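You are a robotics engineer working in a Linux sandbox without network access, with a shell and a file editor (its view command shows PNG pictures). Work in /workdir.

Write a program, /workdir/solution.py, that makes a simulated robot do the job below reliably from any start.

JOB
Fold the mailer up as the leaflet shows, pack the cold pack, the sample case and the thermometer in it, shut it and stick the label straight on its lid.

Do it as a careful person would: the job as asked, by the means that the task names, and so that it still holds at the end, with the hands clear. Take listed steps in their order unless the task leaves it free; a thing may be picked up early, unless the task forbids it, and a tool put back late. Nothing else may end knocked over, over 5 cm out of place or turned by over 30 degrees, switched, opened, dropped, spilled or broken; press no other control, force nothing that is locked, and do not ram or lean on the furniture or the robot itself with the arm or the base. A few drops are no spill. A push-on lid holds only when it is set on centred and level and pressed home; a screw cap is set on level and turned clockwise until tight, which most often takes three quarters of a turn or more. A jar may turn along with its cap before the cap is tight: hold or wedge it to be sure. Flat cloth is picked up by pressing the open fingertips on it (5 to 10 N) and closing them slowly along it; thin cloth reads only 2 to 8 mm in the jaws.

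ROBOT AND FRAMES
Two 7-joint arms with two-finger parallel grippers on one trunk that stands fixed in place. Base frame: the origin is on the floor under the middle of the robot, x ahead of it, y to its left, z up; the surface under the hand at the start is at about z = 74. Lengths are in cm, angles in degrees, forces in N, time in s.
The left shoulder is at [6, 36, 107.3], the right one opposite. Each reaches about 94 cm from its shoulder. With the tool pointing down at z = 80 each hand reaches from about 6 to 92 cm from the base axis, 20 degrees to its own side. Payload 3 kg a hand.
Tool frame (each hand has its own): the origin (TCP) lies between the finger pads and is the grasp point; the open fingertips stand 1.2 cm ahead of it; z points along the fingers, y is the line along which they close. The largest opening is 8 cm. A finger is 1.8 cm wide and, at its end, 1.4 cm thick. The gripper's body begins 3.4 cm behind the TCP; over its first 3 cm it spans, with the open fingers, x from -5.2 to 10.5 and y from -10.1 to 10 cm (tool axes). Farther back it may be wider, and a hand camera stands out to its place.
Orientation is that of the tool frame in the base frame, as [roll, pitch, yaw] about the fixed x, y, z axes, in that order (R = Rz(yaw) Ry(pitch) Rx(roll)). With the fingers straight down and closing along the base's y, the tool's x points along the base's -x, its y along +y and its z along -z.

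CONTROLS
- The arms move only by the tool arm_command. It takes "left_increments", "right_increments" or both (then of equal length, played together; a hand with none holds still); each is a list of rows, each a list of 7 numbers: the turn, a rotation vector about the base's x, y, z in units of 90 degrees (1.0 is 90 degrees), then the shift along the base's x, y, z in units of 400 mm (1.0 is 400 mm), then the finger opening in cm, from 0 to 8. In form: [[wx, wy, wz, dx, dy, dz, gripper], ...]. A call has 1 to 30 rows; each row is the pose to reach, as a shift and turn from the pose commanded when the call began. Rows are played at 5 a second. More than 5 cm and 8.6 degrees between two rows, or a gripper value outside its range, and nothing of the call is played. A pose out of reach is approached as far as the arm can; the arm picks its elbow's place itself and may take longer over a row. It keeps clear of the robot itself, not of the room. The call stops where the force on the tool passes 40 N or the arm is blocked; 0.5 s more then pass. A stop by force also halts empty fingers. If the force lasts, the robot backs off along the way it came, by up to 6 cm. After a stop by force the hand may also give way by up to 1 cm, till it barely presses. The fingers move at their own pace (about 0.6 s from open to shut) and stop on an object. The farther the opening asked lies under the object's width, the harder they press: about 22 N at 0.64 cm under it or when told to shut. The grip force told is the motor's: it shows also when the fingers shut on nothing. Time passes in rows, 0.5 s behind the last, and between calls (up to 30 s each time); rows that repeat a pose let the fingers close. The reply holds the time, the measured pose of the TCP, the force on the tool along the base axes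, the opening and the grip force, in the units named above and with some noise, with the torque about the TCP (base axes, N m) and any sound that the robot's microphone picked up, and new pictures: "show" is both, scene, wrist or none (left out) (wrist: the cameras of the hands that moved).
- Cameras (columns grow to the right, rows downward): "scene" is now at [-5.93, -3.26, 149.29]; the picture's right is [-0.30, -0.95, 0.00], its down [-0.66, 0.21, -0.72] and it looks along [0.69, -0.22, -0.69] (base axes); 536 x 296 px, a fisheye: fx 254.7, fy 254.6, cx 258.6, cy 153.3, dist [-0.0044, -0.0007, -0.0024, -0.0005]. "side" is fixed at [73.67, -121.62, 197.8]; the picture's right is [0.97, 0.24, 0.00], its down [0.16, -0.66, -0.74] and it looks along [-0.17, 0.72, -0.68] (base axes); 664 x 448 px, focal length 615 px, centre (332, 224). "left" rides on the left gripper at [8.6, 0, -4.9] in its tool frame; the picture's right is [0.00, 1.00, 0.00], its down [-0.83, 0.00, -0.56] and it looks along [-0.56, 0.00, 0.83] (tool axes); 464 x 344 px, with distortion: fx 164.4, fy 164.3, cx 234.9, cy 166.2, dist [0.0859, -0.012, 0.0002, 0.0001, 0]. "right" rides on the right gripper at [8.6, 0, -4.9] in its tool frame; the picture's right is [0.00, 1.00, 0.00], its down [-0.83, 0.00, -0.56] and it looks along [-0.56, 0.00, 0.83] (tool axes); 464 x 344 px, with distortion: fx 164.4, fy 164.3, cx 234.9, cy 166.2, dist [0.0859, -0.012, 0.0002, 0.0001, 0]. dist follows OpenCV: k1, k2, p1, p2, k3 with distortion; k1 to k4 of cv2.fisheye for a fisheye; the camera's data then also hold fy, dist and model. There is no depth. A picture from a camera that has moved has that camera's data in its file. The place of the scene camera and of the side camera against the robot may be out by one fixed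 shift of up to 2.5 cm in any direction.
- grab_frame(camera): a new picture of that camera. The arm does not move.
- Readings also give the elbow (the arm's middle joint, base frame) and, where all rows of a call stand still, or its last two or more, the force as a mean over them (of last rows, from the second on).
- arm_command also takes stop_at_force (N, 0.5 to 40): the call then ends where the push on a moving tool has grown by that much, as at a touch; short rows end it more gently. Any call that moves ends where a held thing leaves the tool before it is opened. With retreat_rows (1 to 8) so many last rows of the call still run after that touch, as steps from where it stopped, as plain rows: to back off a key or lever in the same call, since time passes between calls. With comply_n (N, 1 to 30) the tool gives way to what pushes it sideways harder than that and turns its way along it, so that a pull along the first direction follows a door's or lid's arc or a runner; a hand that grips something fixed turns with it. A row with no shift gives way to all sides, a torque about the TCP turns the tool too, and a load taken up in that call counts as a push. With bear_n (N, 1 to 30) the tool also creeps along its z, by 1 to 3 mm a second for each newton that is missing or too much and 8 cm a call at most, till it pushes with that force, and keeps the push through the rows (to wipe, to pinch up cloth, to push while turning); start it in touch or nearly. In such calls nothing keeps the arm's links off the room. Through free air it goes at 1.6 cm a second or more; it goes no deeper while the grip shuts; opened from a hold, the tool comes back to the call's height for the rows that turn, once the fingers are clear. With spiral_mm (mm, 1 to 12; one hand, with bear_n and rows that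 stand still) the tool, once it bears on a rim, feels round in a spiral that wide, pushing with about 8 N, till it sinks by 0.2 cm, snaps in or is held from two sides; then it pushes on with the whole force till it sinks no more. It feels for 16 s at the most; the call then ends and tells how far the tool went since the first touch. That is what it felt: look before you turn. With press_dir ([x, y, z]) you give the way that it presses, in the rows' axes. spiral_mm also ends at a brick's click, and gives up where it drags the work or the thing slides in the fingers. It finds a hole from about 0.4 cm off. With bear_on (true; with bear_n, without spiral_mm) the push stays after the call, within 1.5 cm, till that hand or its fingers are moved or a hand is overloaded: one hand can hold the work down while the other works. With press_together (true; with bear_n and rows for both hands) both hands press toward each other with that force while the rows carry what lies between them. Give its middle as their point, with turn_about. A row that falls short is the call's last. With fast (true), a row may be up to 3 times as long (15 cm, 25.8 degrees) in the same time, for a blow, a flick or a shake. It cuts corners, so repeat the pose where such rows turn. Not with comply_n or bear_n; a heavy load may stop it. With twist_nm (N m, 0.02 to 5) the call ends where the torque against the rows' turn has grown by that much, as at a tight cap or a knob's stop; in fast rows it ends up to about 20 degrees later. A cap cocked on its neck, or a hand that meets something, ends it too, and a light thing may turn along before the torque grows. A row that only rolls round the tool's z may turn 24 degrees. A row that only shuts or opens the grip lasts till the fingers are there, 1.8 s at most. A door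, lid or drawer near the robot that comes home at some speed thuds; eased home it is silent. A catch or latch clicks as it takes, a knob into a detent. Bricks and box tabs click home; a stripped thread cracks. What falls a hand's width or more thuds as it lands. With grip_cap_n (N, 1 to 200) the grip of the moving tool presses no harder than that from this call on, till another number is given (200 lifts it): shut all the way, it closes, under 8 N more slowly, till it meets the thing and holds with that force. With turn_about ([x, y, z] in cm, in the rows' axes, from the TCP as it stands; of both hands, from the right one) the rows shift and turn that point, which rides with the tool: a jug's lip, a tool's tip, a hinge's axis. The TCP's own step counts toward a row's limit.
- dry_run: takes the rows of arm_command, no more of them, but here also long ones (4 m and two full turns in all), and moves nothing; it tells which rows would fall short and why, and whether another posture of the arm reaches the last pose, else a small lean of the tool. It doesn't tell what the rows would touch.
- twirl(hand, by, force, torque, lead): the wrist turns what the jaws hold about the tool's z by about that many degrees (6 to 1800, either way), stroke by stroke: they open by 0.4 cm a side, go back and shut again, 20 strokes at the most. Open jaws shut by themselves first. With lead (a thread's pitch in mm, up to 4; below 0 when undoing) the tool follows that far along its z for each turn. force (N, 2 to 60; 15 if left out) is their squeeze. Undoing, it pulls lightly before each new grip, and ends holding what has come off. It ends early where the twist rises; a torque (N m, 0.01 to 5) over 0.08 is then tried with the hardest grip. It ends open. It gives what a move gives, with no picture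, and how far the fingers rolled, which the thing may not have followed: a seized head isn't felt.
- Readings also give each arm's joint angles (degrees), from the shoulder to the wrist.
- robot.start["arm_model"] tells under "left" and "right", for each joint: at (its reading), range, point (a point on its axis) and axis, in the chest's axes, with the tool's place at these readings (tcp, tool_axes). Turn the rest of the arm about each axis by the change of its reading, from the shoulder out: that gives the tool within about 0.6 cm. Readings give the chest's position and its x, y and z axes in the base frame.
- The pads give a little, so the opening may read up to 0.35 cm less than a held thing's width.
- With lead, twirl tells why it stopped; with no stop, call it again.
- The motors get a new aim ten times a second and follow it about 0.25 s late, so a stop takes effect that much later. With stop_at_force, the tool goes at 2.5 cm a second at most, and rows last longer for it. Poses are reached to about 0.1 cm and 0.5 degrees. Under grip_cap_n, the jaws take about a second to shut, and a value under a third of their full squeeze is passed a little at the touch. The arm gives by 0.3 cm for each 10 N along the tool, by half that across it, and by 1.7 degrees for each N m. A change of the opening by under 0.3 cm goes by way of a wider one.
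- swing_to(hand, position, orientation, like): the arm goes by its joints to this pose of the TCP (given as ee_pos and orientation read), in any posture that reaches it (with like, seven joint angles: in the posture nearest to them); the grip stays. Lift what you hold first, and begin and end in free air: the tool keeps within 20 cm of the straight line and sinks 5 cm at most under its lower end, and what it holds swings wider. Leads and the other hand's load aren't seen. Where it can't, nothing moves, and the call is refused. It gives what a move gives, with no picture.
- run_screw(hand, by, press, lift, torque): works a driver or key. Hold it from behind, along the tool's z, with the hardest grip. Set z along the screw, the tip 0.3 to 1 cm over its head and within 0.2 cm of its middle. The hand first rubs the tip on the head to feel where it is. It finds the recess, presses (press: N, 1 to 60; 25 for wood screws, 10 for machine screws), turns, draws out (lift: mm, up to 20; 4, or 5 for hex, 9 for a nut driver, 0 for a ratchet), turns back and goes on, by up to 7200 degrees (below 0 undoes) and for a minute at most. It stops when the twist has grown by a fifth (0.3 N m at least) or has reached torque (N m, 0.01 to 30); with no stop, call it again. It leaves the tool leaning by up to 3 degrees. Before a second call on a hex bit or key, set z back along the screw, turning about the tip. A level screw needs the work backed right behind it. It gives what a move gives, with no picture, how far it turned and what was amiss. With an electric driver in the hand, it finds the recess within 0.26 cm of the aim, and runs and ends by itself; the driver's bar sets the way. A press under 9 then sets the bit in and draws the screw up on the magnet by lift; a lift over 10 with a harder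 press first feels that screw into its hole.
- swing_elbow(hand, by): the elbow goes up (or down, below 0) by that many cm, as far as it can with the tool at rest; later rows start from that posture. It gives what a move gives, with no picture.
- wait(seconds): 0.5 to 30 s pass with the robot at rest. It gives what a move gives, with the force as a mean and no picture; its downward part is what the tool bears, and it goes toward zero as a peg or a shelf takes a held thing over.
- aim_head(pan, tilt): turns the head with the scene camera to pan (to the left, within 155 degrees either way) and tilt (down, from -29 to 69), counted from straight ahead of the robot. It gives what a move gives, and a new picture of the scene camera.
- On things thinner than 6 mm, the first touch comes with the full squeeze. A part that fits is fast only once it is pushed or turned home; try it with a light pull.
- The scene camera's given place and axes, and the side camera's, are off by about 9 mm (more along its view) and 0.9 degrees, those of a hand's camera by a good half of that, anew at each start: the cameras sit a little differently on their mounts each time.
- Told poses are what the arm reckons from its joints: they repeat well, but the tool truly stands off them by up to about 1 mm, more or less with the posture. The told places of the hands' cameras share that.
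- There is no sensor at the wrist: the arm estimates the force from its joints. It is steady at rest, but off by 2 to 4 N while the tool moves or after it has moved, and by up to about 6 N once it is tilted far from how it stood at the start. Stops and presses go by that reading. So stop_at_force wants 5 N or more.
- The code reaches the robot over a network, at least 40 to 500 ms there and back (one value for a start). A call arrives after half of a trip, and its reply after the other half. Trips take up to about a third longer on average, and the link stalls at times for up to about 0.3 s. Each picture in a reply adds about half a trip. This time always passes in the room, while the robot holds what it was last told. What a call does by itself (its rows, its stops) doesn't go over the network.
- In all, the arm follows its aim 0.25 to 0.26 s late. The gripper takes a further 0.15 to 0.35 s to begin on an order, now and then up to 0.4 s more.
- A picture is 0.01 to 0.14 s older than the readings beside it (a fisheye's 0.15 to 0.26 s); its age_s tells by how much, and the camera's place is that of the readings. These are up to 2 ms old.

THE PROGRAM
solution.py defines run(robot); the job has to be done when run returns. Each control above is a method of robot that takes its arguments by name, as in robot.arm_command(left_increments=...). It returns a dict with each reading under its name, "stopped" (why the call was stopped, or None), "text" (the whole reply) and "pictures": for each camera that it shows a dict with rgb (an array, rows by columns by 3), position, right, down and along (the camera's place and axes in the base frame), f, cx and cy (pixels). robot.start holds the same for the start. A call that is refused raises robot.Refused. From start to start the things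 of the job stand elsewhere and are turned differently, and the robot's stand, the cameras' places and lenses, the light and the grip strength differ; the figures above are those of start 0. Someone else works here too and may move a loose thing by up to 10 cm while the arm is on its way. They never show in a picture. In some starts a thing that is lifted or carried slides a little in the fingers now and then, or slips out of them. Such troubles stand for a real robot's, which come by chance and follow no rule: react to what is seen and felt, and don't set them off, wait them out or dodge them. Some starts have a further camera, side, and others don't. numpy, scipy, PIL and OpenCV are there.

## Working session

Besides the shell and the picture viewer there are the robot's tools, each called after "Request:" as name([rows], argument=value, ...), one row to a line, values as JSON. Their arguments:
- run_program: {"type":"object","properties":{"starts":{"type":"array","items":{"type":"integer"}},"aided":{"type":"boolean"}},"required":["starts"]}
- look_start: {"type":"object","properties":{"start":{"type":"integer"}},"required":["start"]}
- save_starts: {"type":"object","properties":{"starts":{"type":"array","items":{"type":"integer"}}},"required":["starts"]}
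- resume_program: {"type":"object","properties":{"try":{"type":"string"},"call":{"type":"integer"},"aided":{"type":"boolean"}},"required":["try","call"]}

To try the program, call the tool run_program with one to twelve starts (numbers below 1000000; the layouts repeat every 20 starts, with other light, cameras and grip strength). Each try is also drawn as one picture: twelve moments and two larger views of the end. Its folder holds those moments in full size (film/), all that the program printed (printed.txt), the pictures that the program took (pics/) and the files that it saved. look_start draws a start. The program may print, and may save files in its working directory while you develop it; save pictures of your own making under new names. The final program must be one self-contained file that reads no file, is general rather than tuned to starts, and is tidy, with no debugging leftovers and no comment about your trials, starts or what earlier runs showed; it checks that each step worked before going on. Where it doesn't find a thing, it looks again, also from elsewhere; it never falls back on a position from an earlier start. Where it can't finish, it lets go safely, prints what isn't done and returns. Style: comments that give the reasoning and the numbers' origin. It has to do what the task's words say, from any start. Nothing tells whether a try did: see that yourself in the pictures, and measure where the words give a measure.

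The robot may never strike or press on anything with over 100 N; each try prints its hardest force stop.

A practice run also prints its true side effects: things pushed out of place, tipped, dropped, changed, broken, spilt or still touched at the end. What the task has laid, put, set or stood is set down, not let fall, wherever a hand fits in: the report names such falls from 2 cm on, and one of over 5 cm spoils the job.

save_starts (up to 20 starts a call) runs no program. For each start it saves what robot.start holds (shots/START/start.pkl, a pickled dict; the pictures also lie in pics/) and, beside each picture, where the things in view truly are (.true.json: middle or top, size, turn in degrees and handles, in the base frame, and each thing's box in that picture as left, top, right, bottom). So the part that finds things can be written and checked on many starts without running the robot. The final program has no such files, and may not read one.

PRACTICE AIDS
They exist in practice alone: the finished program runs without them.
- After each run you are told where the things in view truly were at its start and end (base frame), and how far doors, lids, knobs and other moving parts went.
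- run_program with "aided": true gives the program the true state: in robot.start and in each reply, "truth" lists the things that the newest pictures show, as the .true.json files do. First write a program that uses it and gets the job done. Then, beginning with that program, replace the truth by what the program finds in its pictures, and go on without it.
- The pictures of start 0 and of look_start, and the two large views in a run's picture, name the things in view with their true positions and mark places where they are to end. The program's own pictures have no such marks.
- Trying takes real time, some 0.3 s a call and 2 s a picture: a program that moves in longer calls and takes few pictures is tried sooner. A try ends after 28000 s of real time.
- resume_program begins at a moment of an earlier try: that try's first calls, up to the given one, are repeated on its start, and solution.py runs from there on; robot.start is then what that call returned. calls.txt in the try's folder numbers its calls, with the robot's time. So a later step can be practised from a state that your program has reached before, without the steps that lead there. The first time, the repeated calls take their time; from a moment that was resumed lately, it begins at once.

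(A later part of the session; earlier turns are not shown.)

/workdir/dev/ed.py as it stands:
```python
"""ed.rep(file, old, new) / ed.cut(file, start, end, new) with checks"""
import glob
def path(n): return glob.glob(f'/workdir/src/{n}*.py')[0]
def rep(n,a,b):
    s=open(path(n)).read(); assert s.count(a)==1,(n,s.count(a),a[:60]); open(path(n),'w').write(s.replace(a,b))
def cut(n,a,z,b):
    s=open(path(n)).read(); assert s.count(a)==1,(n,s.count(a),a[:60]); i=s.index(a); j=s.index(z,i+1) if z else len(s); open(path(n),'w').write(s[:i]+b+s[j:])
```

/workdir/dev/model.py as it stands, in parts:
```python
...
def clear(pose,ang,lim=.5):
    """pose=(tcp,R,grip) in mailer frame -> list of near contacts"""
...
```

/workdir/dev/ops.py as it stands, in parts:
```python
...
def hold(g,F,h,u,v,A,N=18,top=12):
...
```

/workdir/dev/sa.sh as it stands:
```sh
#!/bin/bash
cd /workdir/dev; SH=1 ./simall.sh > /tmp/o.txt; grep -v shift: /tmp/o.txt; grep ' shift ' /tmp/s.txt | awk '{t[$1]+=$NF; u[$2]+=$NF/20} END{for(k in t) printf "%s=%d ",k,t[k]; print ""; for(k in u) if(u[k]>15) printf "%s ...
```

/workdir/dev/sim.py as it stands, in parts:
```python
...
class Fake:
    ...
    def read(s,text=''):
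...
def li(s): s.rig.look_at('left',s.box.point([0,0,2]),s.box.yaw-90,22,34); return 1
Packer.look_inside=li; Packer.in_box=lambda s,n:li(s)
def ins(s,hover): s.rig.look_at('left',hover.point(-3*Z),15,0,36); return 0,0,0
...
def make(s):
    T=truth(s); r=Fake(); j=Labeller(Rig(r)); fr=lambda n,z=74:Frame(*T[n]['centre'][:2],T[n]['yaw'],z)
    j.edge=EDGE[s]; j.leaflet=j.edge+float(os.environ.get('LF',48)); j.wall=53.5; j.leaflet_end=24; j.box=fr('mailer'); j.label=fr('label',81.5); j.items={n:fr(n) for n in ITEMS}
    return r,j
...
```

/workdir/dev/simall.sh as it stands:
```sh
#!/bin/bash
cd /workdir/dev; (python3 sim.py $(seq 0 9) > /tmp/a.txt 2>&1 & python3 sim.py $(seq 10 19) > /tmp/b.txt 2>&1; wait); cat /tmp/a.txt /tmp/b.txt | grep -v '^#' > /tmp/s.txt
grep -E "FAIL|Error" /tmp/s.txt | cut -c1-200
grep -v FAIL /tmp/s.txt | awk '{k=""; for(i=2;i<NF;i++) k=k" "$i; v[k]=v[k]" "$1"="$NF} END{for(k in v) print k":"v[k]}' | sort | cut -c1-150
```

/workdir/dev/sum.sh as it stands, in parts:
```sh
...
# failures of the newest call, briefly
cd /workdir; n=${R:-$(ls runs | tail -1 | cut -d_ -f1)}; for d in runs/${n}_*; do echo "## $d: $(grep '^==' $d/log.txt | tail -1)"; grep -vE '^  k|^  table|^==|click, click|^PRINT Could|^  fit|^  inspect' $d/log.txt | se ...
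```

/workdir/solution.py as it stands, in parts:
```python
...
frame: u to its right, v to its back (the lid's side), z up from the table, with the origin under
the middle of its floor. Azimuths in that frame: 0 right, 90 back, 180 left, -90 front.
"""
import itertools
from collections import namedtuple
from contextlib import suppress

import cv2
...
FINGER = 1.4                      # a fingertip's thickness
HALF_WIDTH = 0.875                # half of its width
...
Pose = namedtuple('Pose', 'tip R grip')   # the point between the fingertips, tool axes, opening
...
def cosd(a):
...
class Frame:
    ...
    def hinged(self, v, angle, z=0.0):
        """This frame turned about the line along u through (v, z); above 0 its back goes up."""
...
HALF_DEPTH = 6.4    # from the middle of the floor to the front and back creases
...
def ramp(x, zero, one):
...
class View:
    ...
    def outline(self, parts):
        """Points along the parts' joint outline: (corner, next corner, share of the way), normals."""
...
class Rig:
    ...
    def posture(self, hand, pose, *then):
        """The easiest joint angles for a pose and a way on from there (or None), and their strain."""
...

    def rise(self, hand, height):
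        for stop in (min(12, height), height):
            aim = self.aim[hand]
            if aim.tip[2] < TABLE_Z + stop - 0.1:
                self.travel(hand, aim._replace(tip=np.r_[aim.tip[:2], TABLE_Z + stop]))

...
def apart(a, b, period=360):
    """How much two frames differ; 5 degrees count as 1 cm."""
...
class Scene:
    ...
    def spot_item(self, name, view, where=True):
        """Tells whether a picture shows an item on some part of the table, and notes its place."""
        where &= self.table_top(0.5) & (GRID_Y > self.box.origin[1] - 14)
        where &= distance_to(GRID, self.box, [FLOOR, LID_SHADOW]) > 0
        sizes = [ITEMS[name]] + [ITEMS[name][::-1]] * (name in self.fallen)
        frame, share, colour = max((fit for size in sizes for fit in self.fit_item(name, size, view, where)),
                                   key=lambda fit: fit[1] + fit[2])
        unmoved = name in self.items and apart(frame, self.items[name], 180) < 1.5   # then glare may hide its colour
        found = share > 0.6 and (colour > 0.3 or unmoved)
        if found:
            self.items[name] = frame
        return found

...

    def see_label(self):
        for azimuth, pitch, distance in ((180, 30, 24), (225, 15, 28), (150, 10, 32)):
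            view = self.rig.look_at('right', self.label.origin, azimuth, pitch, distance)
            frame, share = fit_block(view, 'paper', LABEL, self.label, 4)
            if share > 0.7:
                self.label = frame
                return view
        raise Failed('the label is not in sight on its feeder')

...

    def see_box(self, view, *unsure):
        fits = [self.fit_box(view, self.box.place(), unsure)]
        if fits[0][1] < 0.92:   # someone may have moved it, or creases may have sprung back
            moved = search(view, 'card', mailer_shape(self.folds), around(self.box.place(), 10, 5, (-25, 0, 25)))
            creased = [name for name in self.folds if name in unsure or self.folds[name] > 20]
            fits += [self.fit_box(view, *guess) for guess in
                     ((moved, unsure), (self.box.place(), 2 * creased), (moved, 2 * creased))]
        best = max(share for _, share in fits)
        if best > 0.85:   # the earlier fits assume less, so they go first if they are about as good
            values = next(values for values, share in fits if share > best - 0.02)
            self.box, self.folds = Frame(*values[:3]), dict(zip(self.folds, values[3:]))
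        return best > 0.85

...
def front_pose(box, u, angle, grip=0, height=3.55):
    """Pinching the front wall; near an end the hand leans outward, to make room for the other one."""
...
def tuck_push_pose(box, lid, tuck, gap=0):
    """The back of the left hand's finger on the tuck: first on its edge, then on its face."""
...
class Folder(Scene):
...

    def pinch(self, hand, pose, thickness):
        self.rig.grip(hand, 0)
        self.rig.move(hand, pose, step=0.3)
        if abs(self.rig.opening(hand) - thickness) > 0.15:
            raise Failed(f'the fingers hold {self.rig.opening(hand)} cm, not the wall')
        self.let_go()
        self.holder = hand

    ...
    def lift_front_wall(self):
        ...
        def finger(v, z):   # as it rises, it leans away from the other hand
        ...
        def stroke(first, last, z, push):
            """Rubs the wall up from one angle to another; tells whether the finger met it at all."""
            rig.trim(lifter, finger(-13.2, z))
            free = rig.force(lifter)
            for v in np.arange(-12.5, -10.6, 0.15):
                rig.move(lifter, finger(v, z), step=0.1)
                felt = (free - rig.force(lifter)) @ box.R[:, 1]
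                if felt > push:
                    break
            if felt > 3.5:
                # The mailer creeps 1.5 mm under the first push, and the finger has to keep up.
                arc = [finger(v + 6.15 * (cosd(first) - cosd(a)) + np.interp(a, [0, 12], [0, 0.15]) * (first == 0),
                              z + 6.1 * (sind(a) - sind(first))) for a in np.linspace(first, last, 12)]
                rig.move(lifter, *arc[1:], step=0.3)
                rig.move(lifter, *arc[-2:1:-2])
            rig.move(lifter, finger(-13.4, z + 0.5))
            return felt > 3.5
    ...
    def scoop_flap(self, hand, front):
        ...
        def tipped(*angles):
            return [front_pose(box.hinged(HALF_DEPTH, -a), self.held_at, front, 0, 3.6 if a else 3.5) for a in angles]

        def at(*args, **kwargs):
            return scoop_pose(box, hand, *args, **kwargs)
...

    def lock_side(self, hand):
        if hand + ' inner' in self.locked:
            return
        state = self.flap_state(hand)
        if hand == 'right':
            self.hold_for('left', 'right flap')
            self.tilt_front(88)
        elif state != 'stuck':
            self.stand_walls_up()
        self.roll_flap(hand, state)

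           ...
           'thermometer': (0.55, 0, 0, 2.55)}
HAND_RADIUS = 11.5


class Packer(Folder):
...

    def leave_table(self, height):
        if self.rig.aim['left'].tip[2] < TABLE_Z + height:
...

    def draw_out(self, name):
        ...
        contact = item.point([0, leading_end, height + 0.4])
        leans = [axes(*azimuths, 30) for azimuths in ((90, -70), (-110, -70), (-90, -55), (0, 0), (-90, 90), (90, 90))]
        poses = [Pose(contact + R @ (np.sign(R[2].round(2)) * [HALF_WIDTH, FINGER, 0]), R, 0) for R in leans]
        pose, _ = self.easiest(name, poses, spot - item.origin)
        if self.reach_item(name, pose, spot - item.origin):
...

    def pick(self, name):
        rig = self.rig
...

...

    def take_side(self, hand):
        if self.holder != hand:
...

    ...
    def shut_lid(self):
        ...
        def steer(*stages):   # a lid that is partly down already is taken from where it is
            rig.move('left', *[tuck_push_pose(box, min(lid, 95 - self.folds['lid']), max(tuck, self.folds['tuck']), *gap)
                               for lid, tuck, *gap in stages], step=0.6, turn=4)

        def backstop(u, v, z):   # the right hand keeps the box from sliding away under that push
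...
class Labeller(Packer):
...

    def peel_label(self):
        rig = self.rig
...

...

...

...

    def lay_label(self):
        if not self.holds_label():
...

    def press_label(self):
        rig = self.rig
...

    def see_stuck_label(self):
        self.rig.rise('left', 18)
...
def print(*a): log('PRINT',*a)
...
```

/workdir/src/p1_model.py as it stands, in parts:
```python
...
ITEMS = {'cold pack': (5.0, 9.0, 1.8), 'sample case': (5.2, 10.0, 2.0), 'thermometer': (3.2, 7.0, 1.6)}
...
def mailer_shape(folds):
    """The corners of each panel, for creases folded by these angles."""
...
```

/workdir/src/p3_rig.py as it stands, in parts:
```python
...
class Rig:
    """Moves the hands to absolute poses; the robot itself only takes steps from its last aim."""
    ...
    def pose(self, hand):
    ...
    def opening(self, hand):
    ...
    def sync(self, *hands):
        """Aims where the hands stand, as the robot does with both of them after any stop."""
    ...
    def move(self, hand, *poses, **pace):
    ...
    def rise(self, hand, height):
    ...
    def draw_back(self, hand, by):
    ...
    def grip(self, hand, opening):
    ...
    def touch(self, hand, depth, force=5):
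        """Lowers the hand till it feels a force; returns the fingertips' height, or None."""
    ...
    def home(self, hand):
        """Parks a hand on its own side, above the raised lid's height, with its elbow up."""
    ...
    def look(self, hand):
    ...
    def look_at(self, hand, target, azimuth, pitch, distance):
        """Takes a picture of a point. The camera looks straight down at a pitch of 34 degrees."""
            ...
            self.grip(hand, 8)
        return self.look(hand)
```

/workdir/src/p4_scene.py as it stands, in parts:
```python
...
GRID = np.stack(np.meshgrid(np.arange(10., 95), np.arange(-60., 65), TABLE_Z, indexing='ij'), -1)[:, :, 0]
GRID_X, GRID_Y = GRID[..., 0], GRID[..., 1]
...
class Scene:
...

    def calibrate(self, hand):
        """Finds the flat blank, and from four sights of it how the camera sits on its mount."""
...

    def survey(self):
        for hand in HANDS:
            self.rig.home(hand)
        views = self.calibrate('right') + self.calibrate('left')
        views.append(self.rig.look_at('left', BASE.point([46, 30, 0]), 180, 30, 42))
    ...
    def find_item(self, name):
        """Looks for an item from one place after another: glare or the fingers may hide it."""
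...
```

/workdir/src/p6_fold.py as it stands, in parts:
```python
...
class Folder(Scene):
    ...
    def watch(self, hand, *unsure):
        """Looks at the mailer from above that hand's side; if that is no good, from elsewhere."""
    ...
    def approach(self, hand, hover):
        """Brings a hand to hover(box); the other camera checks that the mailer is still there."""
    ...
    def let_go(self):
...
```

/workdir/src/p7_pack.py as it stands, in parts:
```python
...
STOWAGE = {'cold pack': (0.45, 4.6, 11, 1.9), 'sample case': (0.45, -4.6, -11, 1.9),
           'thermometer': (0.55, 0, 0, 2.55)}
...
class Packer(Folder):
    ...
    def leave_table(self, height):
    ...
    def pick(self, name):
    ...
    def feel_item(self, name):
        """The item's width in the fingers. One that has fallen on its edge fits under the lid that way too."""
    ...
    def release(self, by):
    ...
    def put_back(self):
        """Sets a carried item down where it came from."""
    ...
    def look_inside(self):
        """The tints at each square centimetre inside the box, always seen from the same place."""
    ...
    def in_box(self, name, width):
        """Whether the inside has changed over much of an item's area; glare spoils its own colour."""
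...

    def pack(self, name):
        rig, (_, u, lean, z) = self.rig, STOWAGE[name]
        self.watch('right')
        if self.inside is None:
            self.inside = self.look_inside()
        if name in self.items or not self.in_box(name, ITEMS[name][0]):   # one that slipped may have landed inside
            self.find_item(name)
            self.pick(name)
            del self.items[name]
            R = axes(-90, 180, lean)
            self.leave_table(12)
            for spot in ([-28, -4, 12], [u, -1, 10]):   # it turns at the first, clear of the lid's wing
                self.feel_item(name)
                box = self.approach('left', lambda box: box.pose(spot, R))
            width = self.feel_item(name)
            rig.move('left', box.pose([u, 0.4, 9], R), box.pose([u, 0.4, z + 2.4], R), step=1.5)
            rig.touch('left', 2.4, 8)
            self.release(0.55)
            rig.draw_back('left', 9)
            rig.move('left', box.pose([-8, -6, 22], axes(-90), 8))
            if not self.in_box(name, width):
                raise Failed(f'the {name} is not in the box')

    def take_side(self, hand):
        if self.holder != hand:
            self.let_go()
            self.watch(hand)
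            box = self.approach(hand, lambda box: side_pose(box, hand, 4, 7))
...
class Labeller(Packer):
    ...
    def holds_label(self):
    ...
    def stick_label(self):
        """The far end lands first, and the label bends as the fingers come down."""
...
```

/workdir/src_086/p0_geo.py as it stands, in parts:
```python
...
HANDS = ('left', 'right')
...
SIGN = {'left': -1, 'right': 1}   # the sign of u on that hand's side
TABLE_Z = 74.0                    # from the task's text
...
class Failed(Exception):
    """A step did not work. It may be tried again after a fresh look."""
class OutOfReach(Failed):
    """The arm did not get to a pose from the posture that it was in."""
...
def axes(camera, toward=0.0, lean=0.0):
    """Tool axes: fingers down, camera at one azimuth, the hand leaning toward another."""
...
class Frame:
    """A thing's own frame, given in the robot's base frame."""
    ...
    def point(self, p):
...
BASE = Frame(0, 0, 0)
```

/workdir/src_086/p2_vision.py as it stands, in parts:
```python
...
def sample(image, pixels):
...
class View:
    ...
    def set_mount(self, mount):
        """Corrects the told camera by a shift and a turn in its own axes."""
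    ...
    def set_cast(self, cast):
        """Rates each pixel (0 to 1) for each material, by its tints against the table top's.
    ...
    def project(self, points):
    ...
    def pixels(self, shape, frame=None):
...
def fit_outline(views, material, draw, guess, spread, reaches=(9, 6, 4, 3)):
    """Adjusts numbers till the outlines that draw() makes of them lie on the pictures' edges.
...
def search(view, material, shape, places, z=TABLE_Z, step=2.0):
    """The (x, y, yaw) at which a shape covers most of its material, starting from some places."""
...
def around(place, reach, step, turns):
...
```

```bash
cd /workdir/dev; cat > e.py <<'E'
from ed import *
open(path('p8'),'w').write('''

# ------------------------------------------------------------------------------------- the job

TRIES = 5   # for each step: a slip or a thing that someone has moved costs one, and may come again


class Job(Labeller):
    """Runs the steps, and clears the hands after one that failed."""

    def attempt(self, name, step, *args):
        """Tells whether a step got done. Each step looks before it begins, so it can be repeated."""
        for _ in range(TRIES):
            try:
                step(*args)
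                return True
            except (Failed, self.rig.robot.Refused) as why:
                print(f'A try to {name} failed: {why}.')
                self.back_off()
        return False

    def back_off(self):
        """Takes both hands off whatever they touch and parks them, as far as that can be done."""
        rig = self.rig
        with suppress(Failed, rig.robot.Refused):
            self.put_back()
        # The upper hand is in the lower one's way, and the mailer is held till the other hand is out.
        for hand in sorted(HANDS, key=lambda hand: (hand == self.holder, -rig.pose(hand).tip[2])):
            with suppress(Failed, rig.robot.Refused):
                rig.sync(hand)
                if hand == self.holder:
                    self.let_go()
                elif rig.aim[hand].tip[2] < TABLE_Z + 22:
                    if rig.opening(hand) > 0.15:   # thinner than card, it is the label or nothing
                        rig.grip(hand, min(8, rig.opening(hand) + 3))
                    rig.draw_back(hand, 7)
                rig.rise(hand, 22)
                rig.home(hand)

    def give_up(self):
        if self.holds_label():   # it only comes off the finger by being stuck down
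            with suppress(Failed, self.rig.robot.Refused):
                self.stick_label()
            self.back_off()


def steps(job):
    """The leaflet's order: end walls, ears, side walls, contents, wings and tuck, lid, label."""
    return [('find the things', job.survey),
            ('make room for the blank', job.make_way),
            ('fold the front wall', job.lift_front_wall),
            ('fold the back wall', job.fold_back_wall),
            ('fold the left ears', job.fold_left_ears),
            ('raise the left flap', job.raise_left_flap),
            ('lock the left side', job.lock_side, 'left'),
            ('fold the right ears', job.fold_right_ears),
            ('raise the right flap', job.raise_right_flap),
            ('lock the right side', job.lock_side, 'right'),
            ('set the box straight', job.set_box_straight),
            *[(f'pack the {name}', job.pack, name) for name in ITEMS],
            ('fold the right wing', job.fold_wing, 'right'),
            ('fold the tuck', job.fold_tuck),
            ('fold the left wing', job.fold_wing, 'left'),
            ('shut the lid', job.shut_lid),
            ('lay the label on', job.lay_label),
            ('press the label on', job.press_label),
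            ('take the hands away', job.back_off)]


def run(robot):
    job = Job(Rig(robot))
    todo = steps(job)
    while todo and job.attempt(*todo[0]):
        del todo[0]
    if todo:
        job.give_up()
        print('Not done: ' + ', '.join(name for name, *_ in todo) + '.')
''')
cut('p4',"    def calibrate(","    def survey",'''    def find_blank(self, hand):
        """Finds the flat blank, if need be from another place; returns the pictures of it."""
        for x, y in ((48, 10), (56, 2), (44, 20)):
            overview = self.rig.look_at(hand, BASE.point([x, -y * SIGN[hand], 0]), 180, 30, 48)
            views = self.balance_colours(overview) and self.calibrate(overview)
            if views:
                return views
        raise Failed('the flat mailer is not clearly in sight')

    def balance_colours(self, view):
        """Takes the green table top, within the arms' reach, as a camera's measure for all colours."""
        tints = sample(view.tints(), view.project(GRID))[(abs(GRID_X - 52) < 13) & (abs(GRID_Y) < 40)]
        green = (abs(tints[:, 0] + 0.085) < 0.165) & (tints[:, 1] > -0.1)   # card is redder, the floor bluer
        if green.any():
            self.rig.cast[view.hand] = np.median(tints[green], 0)
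            view.set_cast(self.rig.cast[view.hand])
        return green.any()

    def calibrate(self, overview):
        """Seen from four sides, the blank gives both its place and how the camera sits on its mount."""
        rig, hand, blank = self.rig, overview.hand, mailer_shape({})
        place = search(overview, 'card', blank, around([45, 0, 0], 15, 5, range(0, 360, 20)))
        views = [overview] + [rig.look_at(hand, Frame(*place).point(6 * Y), 180 + SIGN[hand] * turn, pitch, 35)
                              for turn, pitch in ((-40, 10), (90, 15), (160, 5))]
        rig.home(hand)

        def draw(values):
            for view in views:
                view.set_mount(values[3:])
            return [view.pixels(blank, Frame(*values[:3])) for view in views]
        spread = np.array([3, 3, 5, 0.5, 0.5, 0.5, 0.6, 0.6, 0.6])   # the mount's is in the task's text
        values, share = fit_outline(views, 'card', draw, np.r_[place, np.zeros(6)], spread, (12, 9, 6, 4, 3))
        if share < 0.8:   # one of the four pictures disagrees
            return []
        self.box, rig.mount[hand] = Frame(*values[:3]), values[3:]
        return views

''')
rep('p4',"""    def survey(self):
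""","""    def survey(self):
        \"\"\"Finds the things, and the bounds of the free table top: its edge, the wall and the leaflet.\"\"\"
""")
rep('p4',"self.calibrate('right') + self.calibrate('left')","self.find_blank('right') + self.find_blank('left')")
cut('p7',"    def pack(","    def take_side",'''    def pack(self, name):
        """Sets an item down in the box, with the right camera watching where the box stands."""
        rig, (_, u, lean, z) = self.rig, STOWAGE[name]
        self.watch('right')
        if self.inside is None:
            self.inside = self.look_inside()
        if name not in self.items and self.in_box(name, ITEMS[name][0]):
            print(f'The {name} has left the fingers early, and lies in the box.')
            return
        self.find_item(name)
        self.pick(name)
        del self.items[name]
        R = axes(-90, 180, lean)
        self.leave_table(12)
        for spot in ([-28, -4, 12], [u, -1, 10]):   # it turns at the first, clear of the lid's wing
            self.feel_item(name)
            box = self.approach('left', lambda box: box.pose(spot, R))
        width = self.feel_item(name)
        rig.move('left', box.pose([u, 0.4, 9], R), box.pose([u, 0.4, z + 2.4], R), step=1.5)
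        rig.touch('left', 2.4, 8)
        self.release(0.55)   # just enough: the side wall is right behind the finger
        rig.draw_back('left', 9)
        rig.move('left', box.pose([-8, -6, 22], axes(-90), 8))
        if not self.in_box(name, width):
            raise Failed(f'the {name} is not in the box')

''')
rep('p3',"""        return self.look(hand)

""","""        return self.look(hand)
""")
E
python3 e.py; sed -i 's/j=Labeller(Rig(r))/j=Job(Rig(r))/' sim.py; sed -i 's/\^PRINT Could/^PRINT A try/' sum.sh; ./b.sh p0_geo.py p1_model.py p2_vision.py p3_rig.py p4_scene.py p5_poses.py p6_fold.py p7_pack.py p8_run.py; cd ..; awk 'length>116{print FILENAME": "NR": "length}' solution.py; python3 -m pyflakes solution.py 2>&1 | head; python3 - <<'E'
import ast,re
s=open('/workdir/solution.py').read(); t=ast.parse(s)
for n in ast.walk(t):
    if isinstance(n,(ast.FunctionDef,ast.ClassDef)):
        if len(re.findall(r'\b'+n.name+r'\b',s))<2: print('unused',n.name)
for n in t.body:
    if isinstance(n,ast.Assign):
        for x in ast.walk(n.targets[0]):
            if isinstance(x,ast.Name) and len(re.findall(r'\b'+x.id+r'\b',s))<2: print('unused',x.id)
for c in [t]+[n for n in t.body if isinstance(n,ast.ClassDef)]:
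    print([n.name for n in c.body if isinstance(n,ast.FunctionDef) and not ast.get_docstring(n) and n.end_lineno-n.lineno>2])
print(re.findall(r'.*OutOfReach.*',s))
E
wc solution.py
```

```text
solution.py: 943: 117
solution.py: 1421: 118
solution.py: 1636: 119
solution.py: 1803: 121
python3.13: No module named pyflakes
['rot', 'run']
[]
[]
['__init__']
['__init__', 'pixels']
['__init__']
['__init__', 'rise']
['__init__', 'see_label', 'see_box']
['__init__', 'pinch', 'let_go', 'lock_side']
['__init__', 'leave_table', 'pick', 'take_side']
['peel_label', 'lay_label', 'press_label', 'see_stuck_label']
['give_up']
['class OutOfReach(Failed):', "                        raise OutOfReach('a pose is out of reach')", "                    raise OutOfReach('the arm cannot go that way')", "                    raise OutOfReach('a pose is out of reach')", "            raise OutOfReach('a pose is out of reach')"]
  2020  12648 101705 solution.py
```

```bash
cd /workdir; ls pics | head -40
```

```text
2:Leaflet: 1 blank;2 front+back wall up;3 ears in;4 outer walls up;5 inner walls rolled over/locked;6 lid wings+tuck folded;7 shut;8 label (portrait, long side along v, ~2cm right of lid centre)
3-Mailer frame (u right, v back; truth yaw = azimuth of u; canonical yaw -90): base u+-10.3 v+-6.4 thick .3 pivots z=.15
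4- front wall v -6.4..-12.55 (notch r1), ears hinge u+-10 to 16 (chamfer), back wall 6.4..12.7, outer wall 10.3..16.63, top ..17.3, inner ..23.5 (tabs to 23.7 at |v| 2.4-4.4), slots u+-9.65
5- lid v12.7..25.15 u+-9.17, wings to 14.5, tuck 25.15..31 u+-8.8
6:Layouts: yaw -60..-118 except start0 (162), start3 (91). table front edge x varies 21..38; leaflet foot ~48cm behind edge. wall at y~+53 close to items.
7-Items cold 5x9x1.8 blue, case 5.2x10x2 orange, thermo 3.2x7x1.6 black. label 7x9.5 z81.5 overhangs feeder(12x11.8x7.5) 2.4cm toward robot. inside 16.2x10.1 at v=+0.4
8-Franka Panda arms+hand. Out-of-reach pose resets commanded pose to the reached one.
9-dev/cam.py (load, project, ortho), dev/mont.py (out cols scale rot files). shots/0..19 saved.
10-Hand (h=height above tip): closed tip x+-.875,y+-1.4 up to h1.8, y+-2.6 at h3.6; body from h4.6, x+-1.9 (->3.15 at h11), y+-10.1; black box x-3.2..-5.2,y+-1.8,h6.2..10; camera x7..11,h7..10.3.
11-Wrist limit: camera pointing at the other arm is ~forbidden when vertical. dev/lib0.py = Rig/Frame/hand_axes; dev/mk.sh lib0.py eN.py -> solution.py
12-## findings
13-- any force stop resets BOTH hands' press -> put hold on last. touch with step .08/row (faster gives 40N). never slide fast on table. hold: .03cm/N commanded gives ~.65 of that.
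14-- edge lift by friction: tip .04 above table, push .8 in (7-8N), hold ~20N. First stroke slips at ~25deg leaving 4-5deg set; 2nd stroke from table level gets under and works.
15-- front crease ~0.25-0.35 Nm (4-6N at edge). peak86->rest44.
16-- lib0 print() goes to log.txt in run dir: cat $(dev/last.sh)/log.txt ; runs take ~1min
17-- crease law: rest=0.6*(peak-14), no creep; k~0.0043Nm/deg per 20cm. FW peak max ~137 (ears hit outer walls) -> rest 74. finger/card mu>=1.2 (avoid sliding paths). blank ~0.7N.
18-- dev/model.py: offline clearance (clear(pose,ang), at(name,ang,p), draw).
--
all0.png
all1.png
lay.png
m.png
m2.png
s0.png
s1.png
s2.png
s3.png
s4.png
s5.png
s6.png
s7.png
s8.png
s9.png
```

```bash
cd /workdir/dev; cat > e.py <<'E'
from ed import *
rep('p0','''class OutOfReach(Failed):
    """The arm did not get to a pose from the posture that it was in."""


''','')
s=open(path('p3')).read().replace('OutOfReach(','Failed('); open(path('p3'),'w').write(s)
def doc(f,head,text): rep(f,head+'\n',head+'\n'+' '*(len(head)-len(head.lstrip())+4)+'"""'+text+'"""\n')
doc('p3',"    def rise(self, hand, height):","Goes up to a height over the table; from 12 cm on, the arm has room to change its posture.")
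doc('p4',"    def see_label(self):","Measures the label on its feeder; glare can hide white paper, so it tries from three sides.")
doc('p4',"    def see_box(self, view, *unsure):","Tells whether a picture shows the mailer, and notes its place and folds. A true fit passes 0.9.")
doc('p6',"    def pinch(self, hand, pose, thickness):","Shuts the jaws on a wall; the other hand lets go only once the opening proves the hold.")
doc('p6',"    def lock_side(self, hand):","The left side is locked first. It then keeps the end walls upright for the right one.")
doc('p7',"    def leave_table(self, height):","Lifts the left hand over the items (2 cm high), and only then away from the wall.")
doc('p7',"    def pick(self, name):","Grips an item across its width, after a last look from close by; it may have been moved.")
doc('p7',"    def take_side(self, hand):","Has a hand hold the box by a side wall, at the work place, with the front and the lid free.")
doc('p7',"    def peel_label(self):","Pinches the label's free end, rising so that the lower finger clears the feeder, and peels it up.")
doc('p7',"    def lay_label(self):","Lines the label up over the lid, till neither it nor the box has shifted, and sticks it on.")
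doc('p7',"    def press_label(self):","Presses the label down all along, so that it holds, and checks that it has stayed straight.")
doc('p7',"    def see_stuck_label(self):","The label's frame on the lid, if the lid is still shut and the label lies straight on it.")
rep('p4',"""        unmoved = name in self.items and apart(frame, self.items[name], 180) < 1.5   # then glare may hide its colour
        found = share > 0.6 and (colour > 0.3 or unmoved)
""","""        unmoved = name in self.items and apart(frame, self.items[name], 180) < 1.5
        found = share > 0.6 and (colour > 0.3 or unmoved)   # glare may hide its colour
""")
rep('p6',"""                arc = [finger(v + 6.15 * (cosd(first) - cosd(a)) + np.interp(a, [0, 12], [0, 0.15]) * (first == 0),
""","""                arc = [finger(v + 6.15 * (cosd(first) - cosd(a)) + 0.15 * ramp(a, 0, 12) * (first == 0),
""")
rep('p6',"""            return [front_pose(box.hinged(HALF_DEPTH, -a), self.held_at, front, 0, 3.6 if a else 3.5) for a in angles]
""","""            return [front_pose(box.hinged(HALF_DEPTH, -a), self.held_at, front, 0, 3.6 if a else 3.5)
                    for a in angles]
""")
rep('p7',"""        leans = [axes(*azimuths, 30) for azimuths in ((90, -70), (-110, -70), (-90, -55), (0, 0), (-90, 90), (90, 90))]
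        poses = [Pose(contact + R @ (np.sign(R[2].round(2)) * [HALF_WIDTH, FINGER, 0]), R, 0) for R in leans]
""","""        poses = [Pose(contact + R @ (np.sign(R[2].round(2)) * [HALF_WIDTH, FINGER, 0]), R, 0) for R in LEANS]
""")
rep('p7',"""HAND_RADIUS = 11.5
""","""HAND_RADIUS = 11.5   # out to the camera's corner
# Hands that lean away from the wall (three), from the robot (one) and from the box (two).
LEANS = [axes(*azimuths, 30) for azimuths in ((90, -70), (-110, -70), (-90, -55), (0, 0), (-90, 90), (90, 90))]
""")
rep('p7',"""            rig.move('left', *[tuck_push_pose(box, min(lid, 95 - self.folds['lid']), max(tuck, self.folds['tuck']), *gap)
                               for lid, tuck, *gap in stages], step=0.6, turn=4)
""","""            way = [tuck_push_pose(box, min(lid, 95 - self.folds['lid']), max(tuck, self.folds['tuck']), *gap)
                   for lid, tuck, *gap in stages]
            rig.move('left', *way, step=0.6, turn=4)
""")
rep('p0','''the middle of its floor. Azimuths in that frame: 0 right, 90 back, 180 left, -90 front.
''','''the middle of its floor. Azimuths in that frame: 0 right, 90 back, 180 left, -90 front.

Every place comes from the pictures: a model of each thing is fitted to its outline. The numbers in
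the poses follow from the panels' sizes (blank_panels) and the hand's (hand_shape): a fingertip is
on the card where it has the longest lever, and the rest of the hand stays about 1 cm clear.
''')
E
python3 e.py && cat > fin.sh <<'E'
#!/bin/bash
cd /workdir/src; cat p[0-8]*.py > ../solution.py; python3 -c "compile(open('/workdir/solution.py').read(),'s','exec')" && md5sum ../solution.py
E
chmod +x fin.sh; ./sa.sh 2>&1 | cut -c1-200 | tail -14; ./fin.sh; cd ..; cp -r src src_091
```

```text
TypeError: <lambda>() takes 2 positional arguments but 3 were given
TypeError: <lambda>() takes 2 positional arguments but 3 were given
 "/tmp/all.py", line 1758, in: File=pack File=pack
 "/workdir/dev/sim.py", line 100, in: File=<module> File=<module>
 (most recent call: Traceback=last): Traceback=last):
 <lambda>() takes 2 positional arguments but 3 were: TypeError:=given TypeError:=given
 not self.in_box(name,: if=width): if=width):
: try:=step(*a) ~~~~^^^^=~~~~^^^^ ~~~~~~~~~~~^^^^^^^^^^^^^=~~~~~~~~~~~^^^^^^^^^^^^^ try:=step(*a) ~~~~^^^^=~~~~^^^^ ~~~~~~~~~~~^^^^^^^^^^^^^=~~~~~~~~~

04:29:30
02358fc0c45425e1258487c913cb95b7  ../solution.py
```

```bash
cd /workdir/dev; sed -i 's/Packer.in_box=lambda s,n:/Packer.in_box=lambda s,n,w:/' sim.py; ./sa.sh 2>&1 | cut -c1-200 | tail -14; ./fin.sh; grep -nE "truth|pickle|open\(|log\(" ../solution.py | grep -v np.log | head
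```

```text
 lift_front_wall:1352 near: 3=12.1
 lift_front_wall:1353 near: 1=12.3 2=12.9 3=11.5 4=12.4 6=12.8 7=12.9 8=12.8 9=13.0 12=12.8 13=12.9 14=11.6 15=12.7 16=12.9 17=12.2 19=11.8
 lift_front_wall:1356 near: 3=12.5
 lock_side:1551 tilt_front:1263 l q6: 8=3.9
 lock_side:1552 roll_flap:1453 near: 7=13.0 15=13.0
 pack:1745 draw_out:1649 l own: 7=11.1
 pack:1745 draw_out:1649 l q4: 7=2.5
 pack:1745 draw_out:1649 l q7: 7=3.0
0=673 1=472 2=705 3=787 4=279 5=433 6=574 7=1166 8=670 9=752 10=479 11=1082 12=550 13=541 14=576 15=500 16=613 17=348 18=744 19=463 
pack:1745=83 shut_lid:1828=18 fold_back_wall:1380=90 fold_back_wall:1381=19 fold_right_ears:1536=159 press_label:1946=21 lift_front_wall:1353=22 fold_left_ears:1514=40 fold_tuck:1799=30 lock_side:1552
02358fc0c45425e1258487c913cb95b7  ../solution.py
255:        """log(red / green), log(green / blue) and log(green); the 6 calms the noise of the dark."""
```

Request:
run_program(starts=[100,103,104,106,107,109,110,111,112,114,116,119], aided=false)

```text
start 100: the program ran to its end; ended at 1203 s after 672 calls; force stops 0; side effects: none; picture: runs/091_start100/film.png
truly, at the start (base frame, cm): mailer middle [49.9, 4.4, 74.1], turned 162.0 degrees; cold pack middle [59.8, 40.0, 74.9], turned -135.0 degrees; mailer inside top [49.7, 4.0, 74.3], turned 162.0 degrees; sample case middle [45.7, 44.7, 75.0], turned -59.0 degrees; thermometer middle [53.7, 23.0, 74.8], turned 170.0 degrees; label middle [50.3, -37.3, 81.5], turned -69.0 degrees; mailer back wall middle [46.9, -4.7, 74.1], turned to -0.0 degrees (shut 90.0, open 0.0); mailer front wall middle [52.8, 13.5, 74.1], turned to 0.0 degrees (shut 90.0, open 0.0); mailer lid middle [44.1, -13.6, 74.1], turned to 0.0 degrees (shut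 90.0, open 0.0); mailer right lid wing middle [33.0, -10.2, 74.1], turned to 0.0 degrees (shut 90.0, open 0.0); mailer right back ear middle [34.7, -0.6, 74.1], turned to 0.0 degrees (shut 90.0, open 0.0); mailer right front ear middle [40.5, 17.3, 74.1], turned to -0.0 degrees (shut 90.0, open 0.0); mailer right outer wall middle [37.0, 8.6, 74.1], turned to 0.0 degrees (shut 90.0, open 0.0); mailer tuck flap middle [41.3, -22.2, 74.1], turned to -0.0 degrees (shut 90.0, open 0.0); mailer right wall top middle [33.7, 9.6, 74.1], turned to 0.0 degrees (shut 90.0, open 0.0); mailer left front ear middle [65.0, 9.5, 74.1], turned to -0.0 degrees (shut 90.0, open 0.0)
truly, at the end (base frame, cm): mailer middle [47.9, -3.2, 74.1], turned -90.0 degrees; cold pack middle [48.6, -8.0, 75.2], turned -90.0 degrees; mailer inside top [48.3, -3.2, 74.3], turned -90.0 degrees; sample case middle [48.2, 1.5, 75.3], turned -90.0 degrees; thermometer middle [48.4, -3.2, 75.1], turned -90.0 degrees; label middle [47.5, -4.6, 80.4], turned -89.0 degrees; label feeder middle [53.6, -36.1, 77.7], turned -69.0 degrees; mailer right wall top middle [48.0, -13.2, 80.5], turned to 87.8 degrees (shut 90.0, open 0.0); mailer right outer wall middle [48.0, -13.5, 77.3], turned to 89.5 degrees (shut 90.0, open 0.0); mailer right front ear middle [44.1, -13.2, 77.4], turned to 89.6 degrees (shut 90.0, open 0.0); mailer right lid wing middle [48.2, -12.4, 77.9], turned to 89.1 degrees (shut 90.0, open 0.0); mailer right inner wall middle [48.0, -12.8, 77.4], turned to 91.6 degrees (shut 90.0, open 0.0); mailer right back ear middle [51.6, -13.2, 77.2], turned to 89.6 degrees (shut 90.0, open 0.0); mailer left wall top middle [47.8, 6.8, 80.5], turned to 85.2 degrees (shut 90.0, open 0.0); mailer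 left outer wall middle [47.8, 7.2, 77.3], turned to 89.6 degrees (shut 90.0, open 0.0); mailer left front ear middle [44.0, 6.8, 77.4], turned to 89.5 degrees (shut 90.0, open 0.0)
truly, parts that move: mailer back wall turns from 90 (shut) to 0 (open) degrees: -0 at the start, -0 to 135.8 on the way, 88.6 at the end; mailer front wall turns from 90 (shut) to 0 (open) degrees: 0 at the start, -20.4 to 121.2 on the way, 84.4 at the end; mailer lid turns from 90 (shut) to 0 (open) degrees: 0 at the start, -1.3 to 93.5 on the way, 93.5 at the end; mailer right lid wing turns from 90 (shut) to 0 (open) degrees: 0 at the start, 0 to 159.7 on the way, 89.1 at the end; mailer right back ear turns from 90 (shut) to 0 (open) degrees: 0 at the start, 0 to 164.1 on the way, 89.6 at the end; mailer right front ear turns from 90 (shut) to 0 (open) degrees: -0 at the start, -0 to 171.1 on the way, 89.6 at the end; mailer right outer wall turns from 90 (shut) to 0 (open) degrees: 0 at the start, -0.4 to 90.6 on the way, 89.5 at the end; mailer tuck flap turns from 90 (shut) to 0 (open) degrees: -0 at the start, -0 to 106.4 on the way, 85.7 at the end
A try to pack the cold pack failed: the cold pack is not in the fingers.

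start 103: the program ran to its end; ended at 1198 s after 741 calls; force stops 1, the hardest at 42 N; side effects: none; picture: runs/091_start103/film.png
truly, at the start (base frame, cm): mailer middle [53.0, -7.0, 74.1], turned 91.0 degrees; cold pack middle [58.0, 27.2, 74.9], turned -149.0 degrees; mailer inside top [52.6, -7.0, 74.3], turned 91.0 degrees; sample case middle [40.2, 41.2, 75.0], turned -103.0 degrees; thermometer middle [38.9, 20.8, 74.8], turned -99.0 degrees; label middle [35.3, -35.4, 81.5], turned -125.0 degrees; mailer left front ear middle [62.6, -19.7, 74.1], turned to -0.0 degrees (shut 90.0, open 0.0); mailer left wall top middle [53.2, -24.0, 74.1], turned to 0.0 degrees (shut 90.0, open 0.0); mailer left outer wall middle [53.2, -20.5, 74.1], turned to 0.0 degrees (shut 90.0, open 0.0); mailer left inner wall middle [53.3, -27.4, 74.1], turned to 0.0 degrees (shut 90.0, open 0.0); mailer front wall middle [62.5, -6.8, 74.1], turned to 0.0 degrees (shut 90.0, open 0.0); mailer left back ear middle [43.7, -20.0, 74.1], turned to 0.0 degrees (shut 90.0, open 0.0); mailer leaflet middle [77.0, 4.7, 87.3], turned -88.0 degrees; mailer right inner wall middle [52.6, 13.4, 74.1], turned to 0.0 degrees (shut 90.0, open 0.0); mailer right wall top middle [52.7, 10.0, 74.1], turned to 0.0 degrees (shut 90.0, open 0.0); mailer back wall middle [43.4, -7.1, 74.1], turned to -0.0 degrees (shut 90.0, open 0.0)
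truly, at the end (base frame, cm): mailer middle [47.8, -3.1, 74.1], turned -90.0 degrees; cold pack middle [48.3, -8.0, 75.2], turned -90.0 degrees; mailer inside top [48.2, -3.1, 74.3], turned -90.0 degrees; sample case middle [48.3, 1.6, 75.3], turned -91.0 degrees; thermometer middle [47.8, -3.1, 75.1], turned -90.0 degrees; label middle [47.7, -4.7, 80.4], turned -90.0 degrees; label feeder middle [38.2, -37.5, 77.7], turned -125.0 degrees; mailer right wall top middle [47.8, -13.1, 80.5], turned to 90.0 degrees (shut 90.0, open 0.0); mailer right outer wall middle [47.8, -13.5, 77.3], turned to 89.5 degrees (shut 90.0, open 0.0); mailer right lid wing middle [48.0, -12.3, 77.9], turned to 89.5 degrees (shut 90.0, open 0.0); mailer right front ear middle [44.0, -13.1, 77.4], turned to 89.5 degrees (shut 90.0, open 0.0); mailer right inner wall middle [47.8, -12.7, 77.3], turned to 89.4 degrees (shut 90.0, open 0.0); mailer right back ear middle [51.4, -13.1, 77.2], turned to 89.6 degrees (shut 90.0, open 0.0); mailer left wall top middle [47.7, 6.9, 80.5], turned to 84.9 degrees (shut 90.0, open 0.0); mailer left outer wall middle [47.7, 7.2, 77.3], turned to 89.6 degrees (shut 90.0, open 0.0); mailer left front ear middle [43.9, 6.9, 77.4], turned to 89.5 degrees (shut 90.0, open 0.0)
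truly, parts that move: mailer left front ear turns from 90 (shut) to 0 (open) degrees: -0 at the start, -0 to 168.5 on the way, 89.5 at the end; mailer left wall top turns from 90 (shut) to 0 (open) degrees: 0 at the start, -0.1 to 98.1 on the way, 84.9 at the end; mailer left outer wall turns from 90 (shut) to 0 (open) degrees: 0 at the start, -0.1 to 93.3 on the way, 89.6 at the end; mailer left inner wall turns from 90 (shut) to 0 (open) degrees: 0 at the start, 0 to 111.3 on the way, 94.5 at the end; mailer front wall turns from 90 (shut) to 0 (open) degrees: 0 at the start, -20.2 to 122 on the way, 84.6 at the end; mailer left back ear turns from 90 (shut) to 0 (open) degrees: 0 at the start, 0 to 169.4 on the way, 89.6 at the end; mailer right inner wall turns from 90 (shut) to 0 (open) degrees: 0 at the start, 0 to 109 on the way, 89.4 at the end; mailer right wall top turns from 90 (shut) to 0 (open) degrees: 0 at the start, -0.1 to 97.3 on the way, 90 at the end
A try to pack the cold pack failed: the cold pack is not in the fingers.

start 104: the program ran to its end; ended at 1081 s after 587 calls; force stops 1, the hardest at 40 N; side effects: none; picture: runs/091_start104/film.png
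truly, at the start (base frame, cm): mailer middle [38.1, -4.2, 74.1], turned -112.0 degrees; cold pack middle [60.7, 26.3, 74.9], turned -154.0 degrees; mailer inside top [38.5, -4.4, 74.3], turned -112.0 degrees; sample case middle [42.6, 44.2, 75.0], turned 91.0 degrees; thermometer middle [42.0, 27.4, 74.8], turned 145.0 degrees; label middle [57.4, -38.0, 81.5], turned -80.0 degrees; mailer left inner wall middle [45.9, 14.7, 74.1], turned to 0.0 degrees (shut 90.0, open 0.0); mailer lid middle [55.6, -11.4, 74.1], turned to -0.0 degrees (shut 90.0, open 0.0); mailer left wall top middle [44.6, 11.5, 74.1], turned to 0.0 degrees (shut 90.0, open 0.0); mailer tuck flap middle [64.0, -14.9, 74.1], turned to -0.0 degrees (shut 90.0, open 0.0); mailer back wall middle [47.0, -7.9, 74.1], turned to -0.0 degrees (shut 90.0, open 0.0); mailer left lid wing middle [60.1, -0.8, 74.1], turned to 0.0 degrees (shut 90.0, open 0.0); mailer left front ear middle [34.3, 11.2, 74.1], turned to -0.0 degrees (shut 90.0, open 0.0); mailer right lid wing middle [51.4, -22.2, 74.1], turned to 0.0 degrees (shut 90.0, open 0.0); mailer left outer wall middle [43.2, 8.3, 74.1], turned to 0.0 degrees (shut 90.0, open 0.0); mailer left back ear middle [51.7, 4.1, 74.1], turned to 0.0 degrees (shut 90.0, open 0.0)
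truly, at the end (base frame, cm): mailer middle [47.1, 0.9, 74.1], turned -90.0 degrees; cold pack middle [47.1, -3.9, 75.2], turned 91.0 degrees; mailer inside top [47.5, 0.9, 74.3], turned -90.0 degrees; sample case middle [47.2, 5.7, 75.3], turned -90.0 degrees; thermometer middle [47.0, 0.8, 75.1], turned 90.0 degrees; label middle [46.8, -0.7, 80.4], turned -89.0 degrees; label feeder middle [60.6, -37.4, 77.7], turned -82.0 degrees; mailer left wall top middle [47.0, 10.9, 80.5], turned to 84.9 degrees (shut 90.0, open 0.0); mailer right wall top middle [47.1, -9.2, 80.5], turned to 87.4 degrees (shut 90.0, open 0.0); mailer left outer wall middle [47.0, 11.2, 77.3], turned to 89.6 degrees (shut 90.0, open 0.0); mailer left lid wing middle [47.2, 10.1, 77.9], turned to 89.1 degrees (shut 90.0, open 0.0); mailer left front ear middle [43.2, 10.9, 77.4], turned to 89.5 degrees (shut 90.0, open 0.0); mailer left inner wall middle [47.0, 10.5, 77.4], turned to 94.4 degrees (shut 90.0, open 0.0); mailer left back ear middle [50.6, 10.9, 77.2], turned to 89.6 degrees (shut 90.0, open 0.0); mailer right outer wall middle [47.1, -9.5, 77.3], turned to 89.5 degrees (shut 90.0, open 0.0); mailer right front ear middle [43.3, -9.2, 77.4], turned to 89.6 degrees (shut 90.0, open 0.0)
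truly, parts that move: mailer left inner wall turns from 90 (shut) to 0 (open) degrees: 0 at the start, 0 to 110.5 on the way, 94.4 at the end; mailer lid turns from 90 (shut) to 0 (open) degrees: -0 at the start, -1.4 to 93 on the way, 93 at the end; mailer left wall top turns from 90 (shut) to 0 (open) degrees: 0 at the start, 0 to 97.8 on the way, 84.9 at the end; mailer tuck flap turns from 90 (shut) to 0 (open) degrees: -0 at the start, -0.2 to 105.7 on the way, 86.3 at the end; mailer back wall turns from 90 (shut) to 0 (open) degrees: -0 at the start, -0 to 136 on the way, 89.1 at the end; mailer left lid wing turns from 90 (shut) to 0 (open) degrees: 0 at the start, 0 to 165.1 on the way, 89.1 at the end; mailer left front ear turns from 90 (shut) to 0 (open) degrees: -0 at the start, -0 to 170 on the way, 89.5 at the end; mailer right lid wing turns from 90 (shut) to 0 (open) degrees: 0 at the start, 0 to 165.9 on the way, 90.8 at the end
A try to pack the sample case failed: the fingers met nothing.
A try to lay the label on failed: the arm stopped: stopped in row 4 (right hand): the force on the tool passed its limit at 40 N (the readings are from after the stop); the commanded pose is now the measured one.

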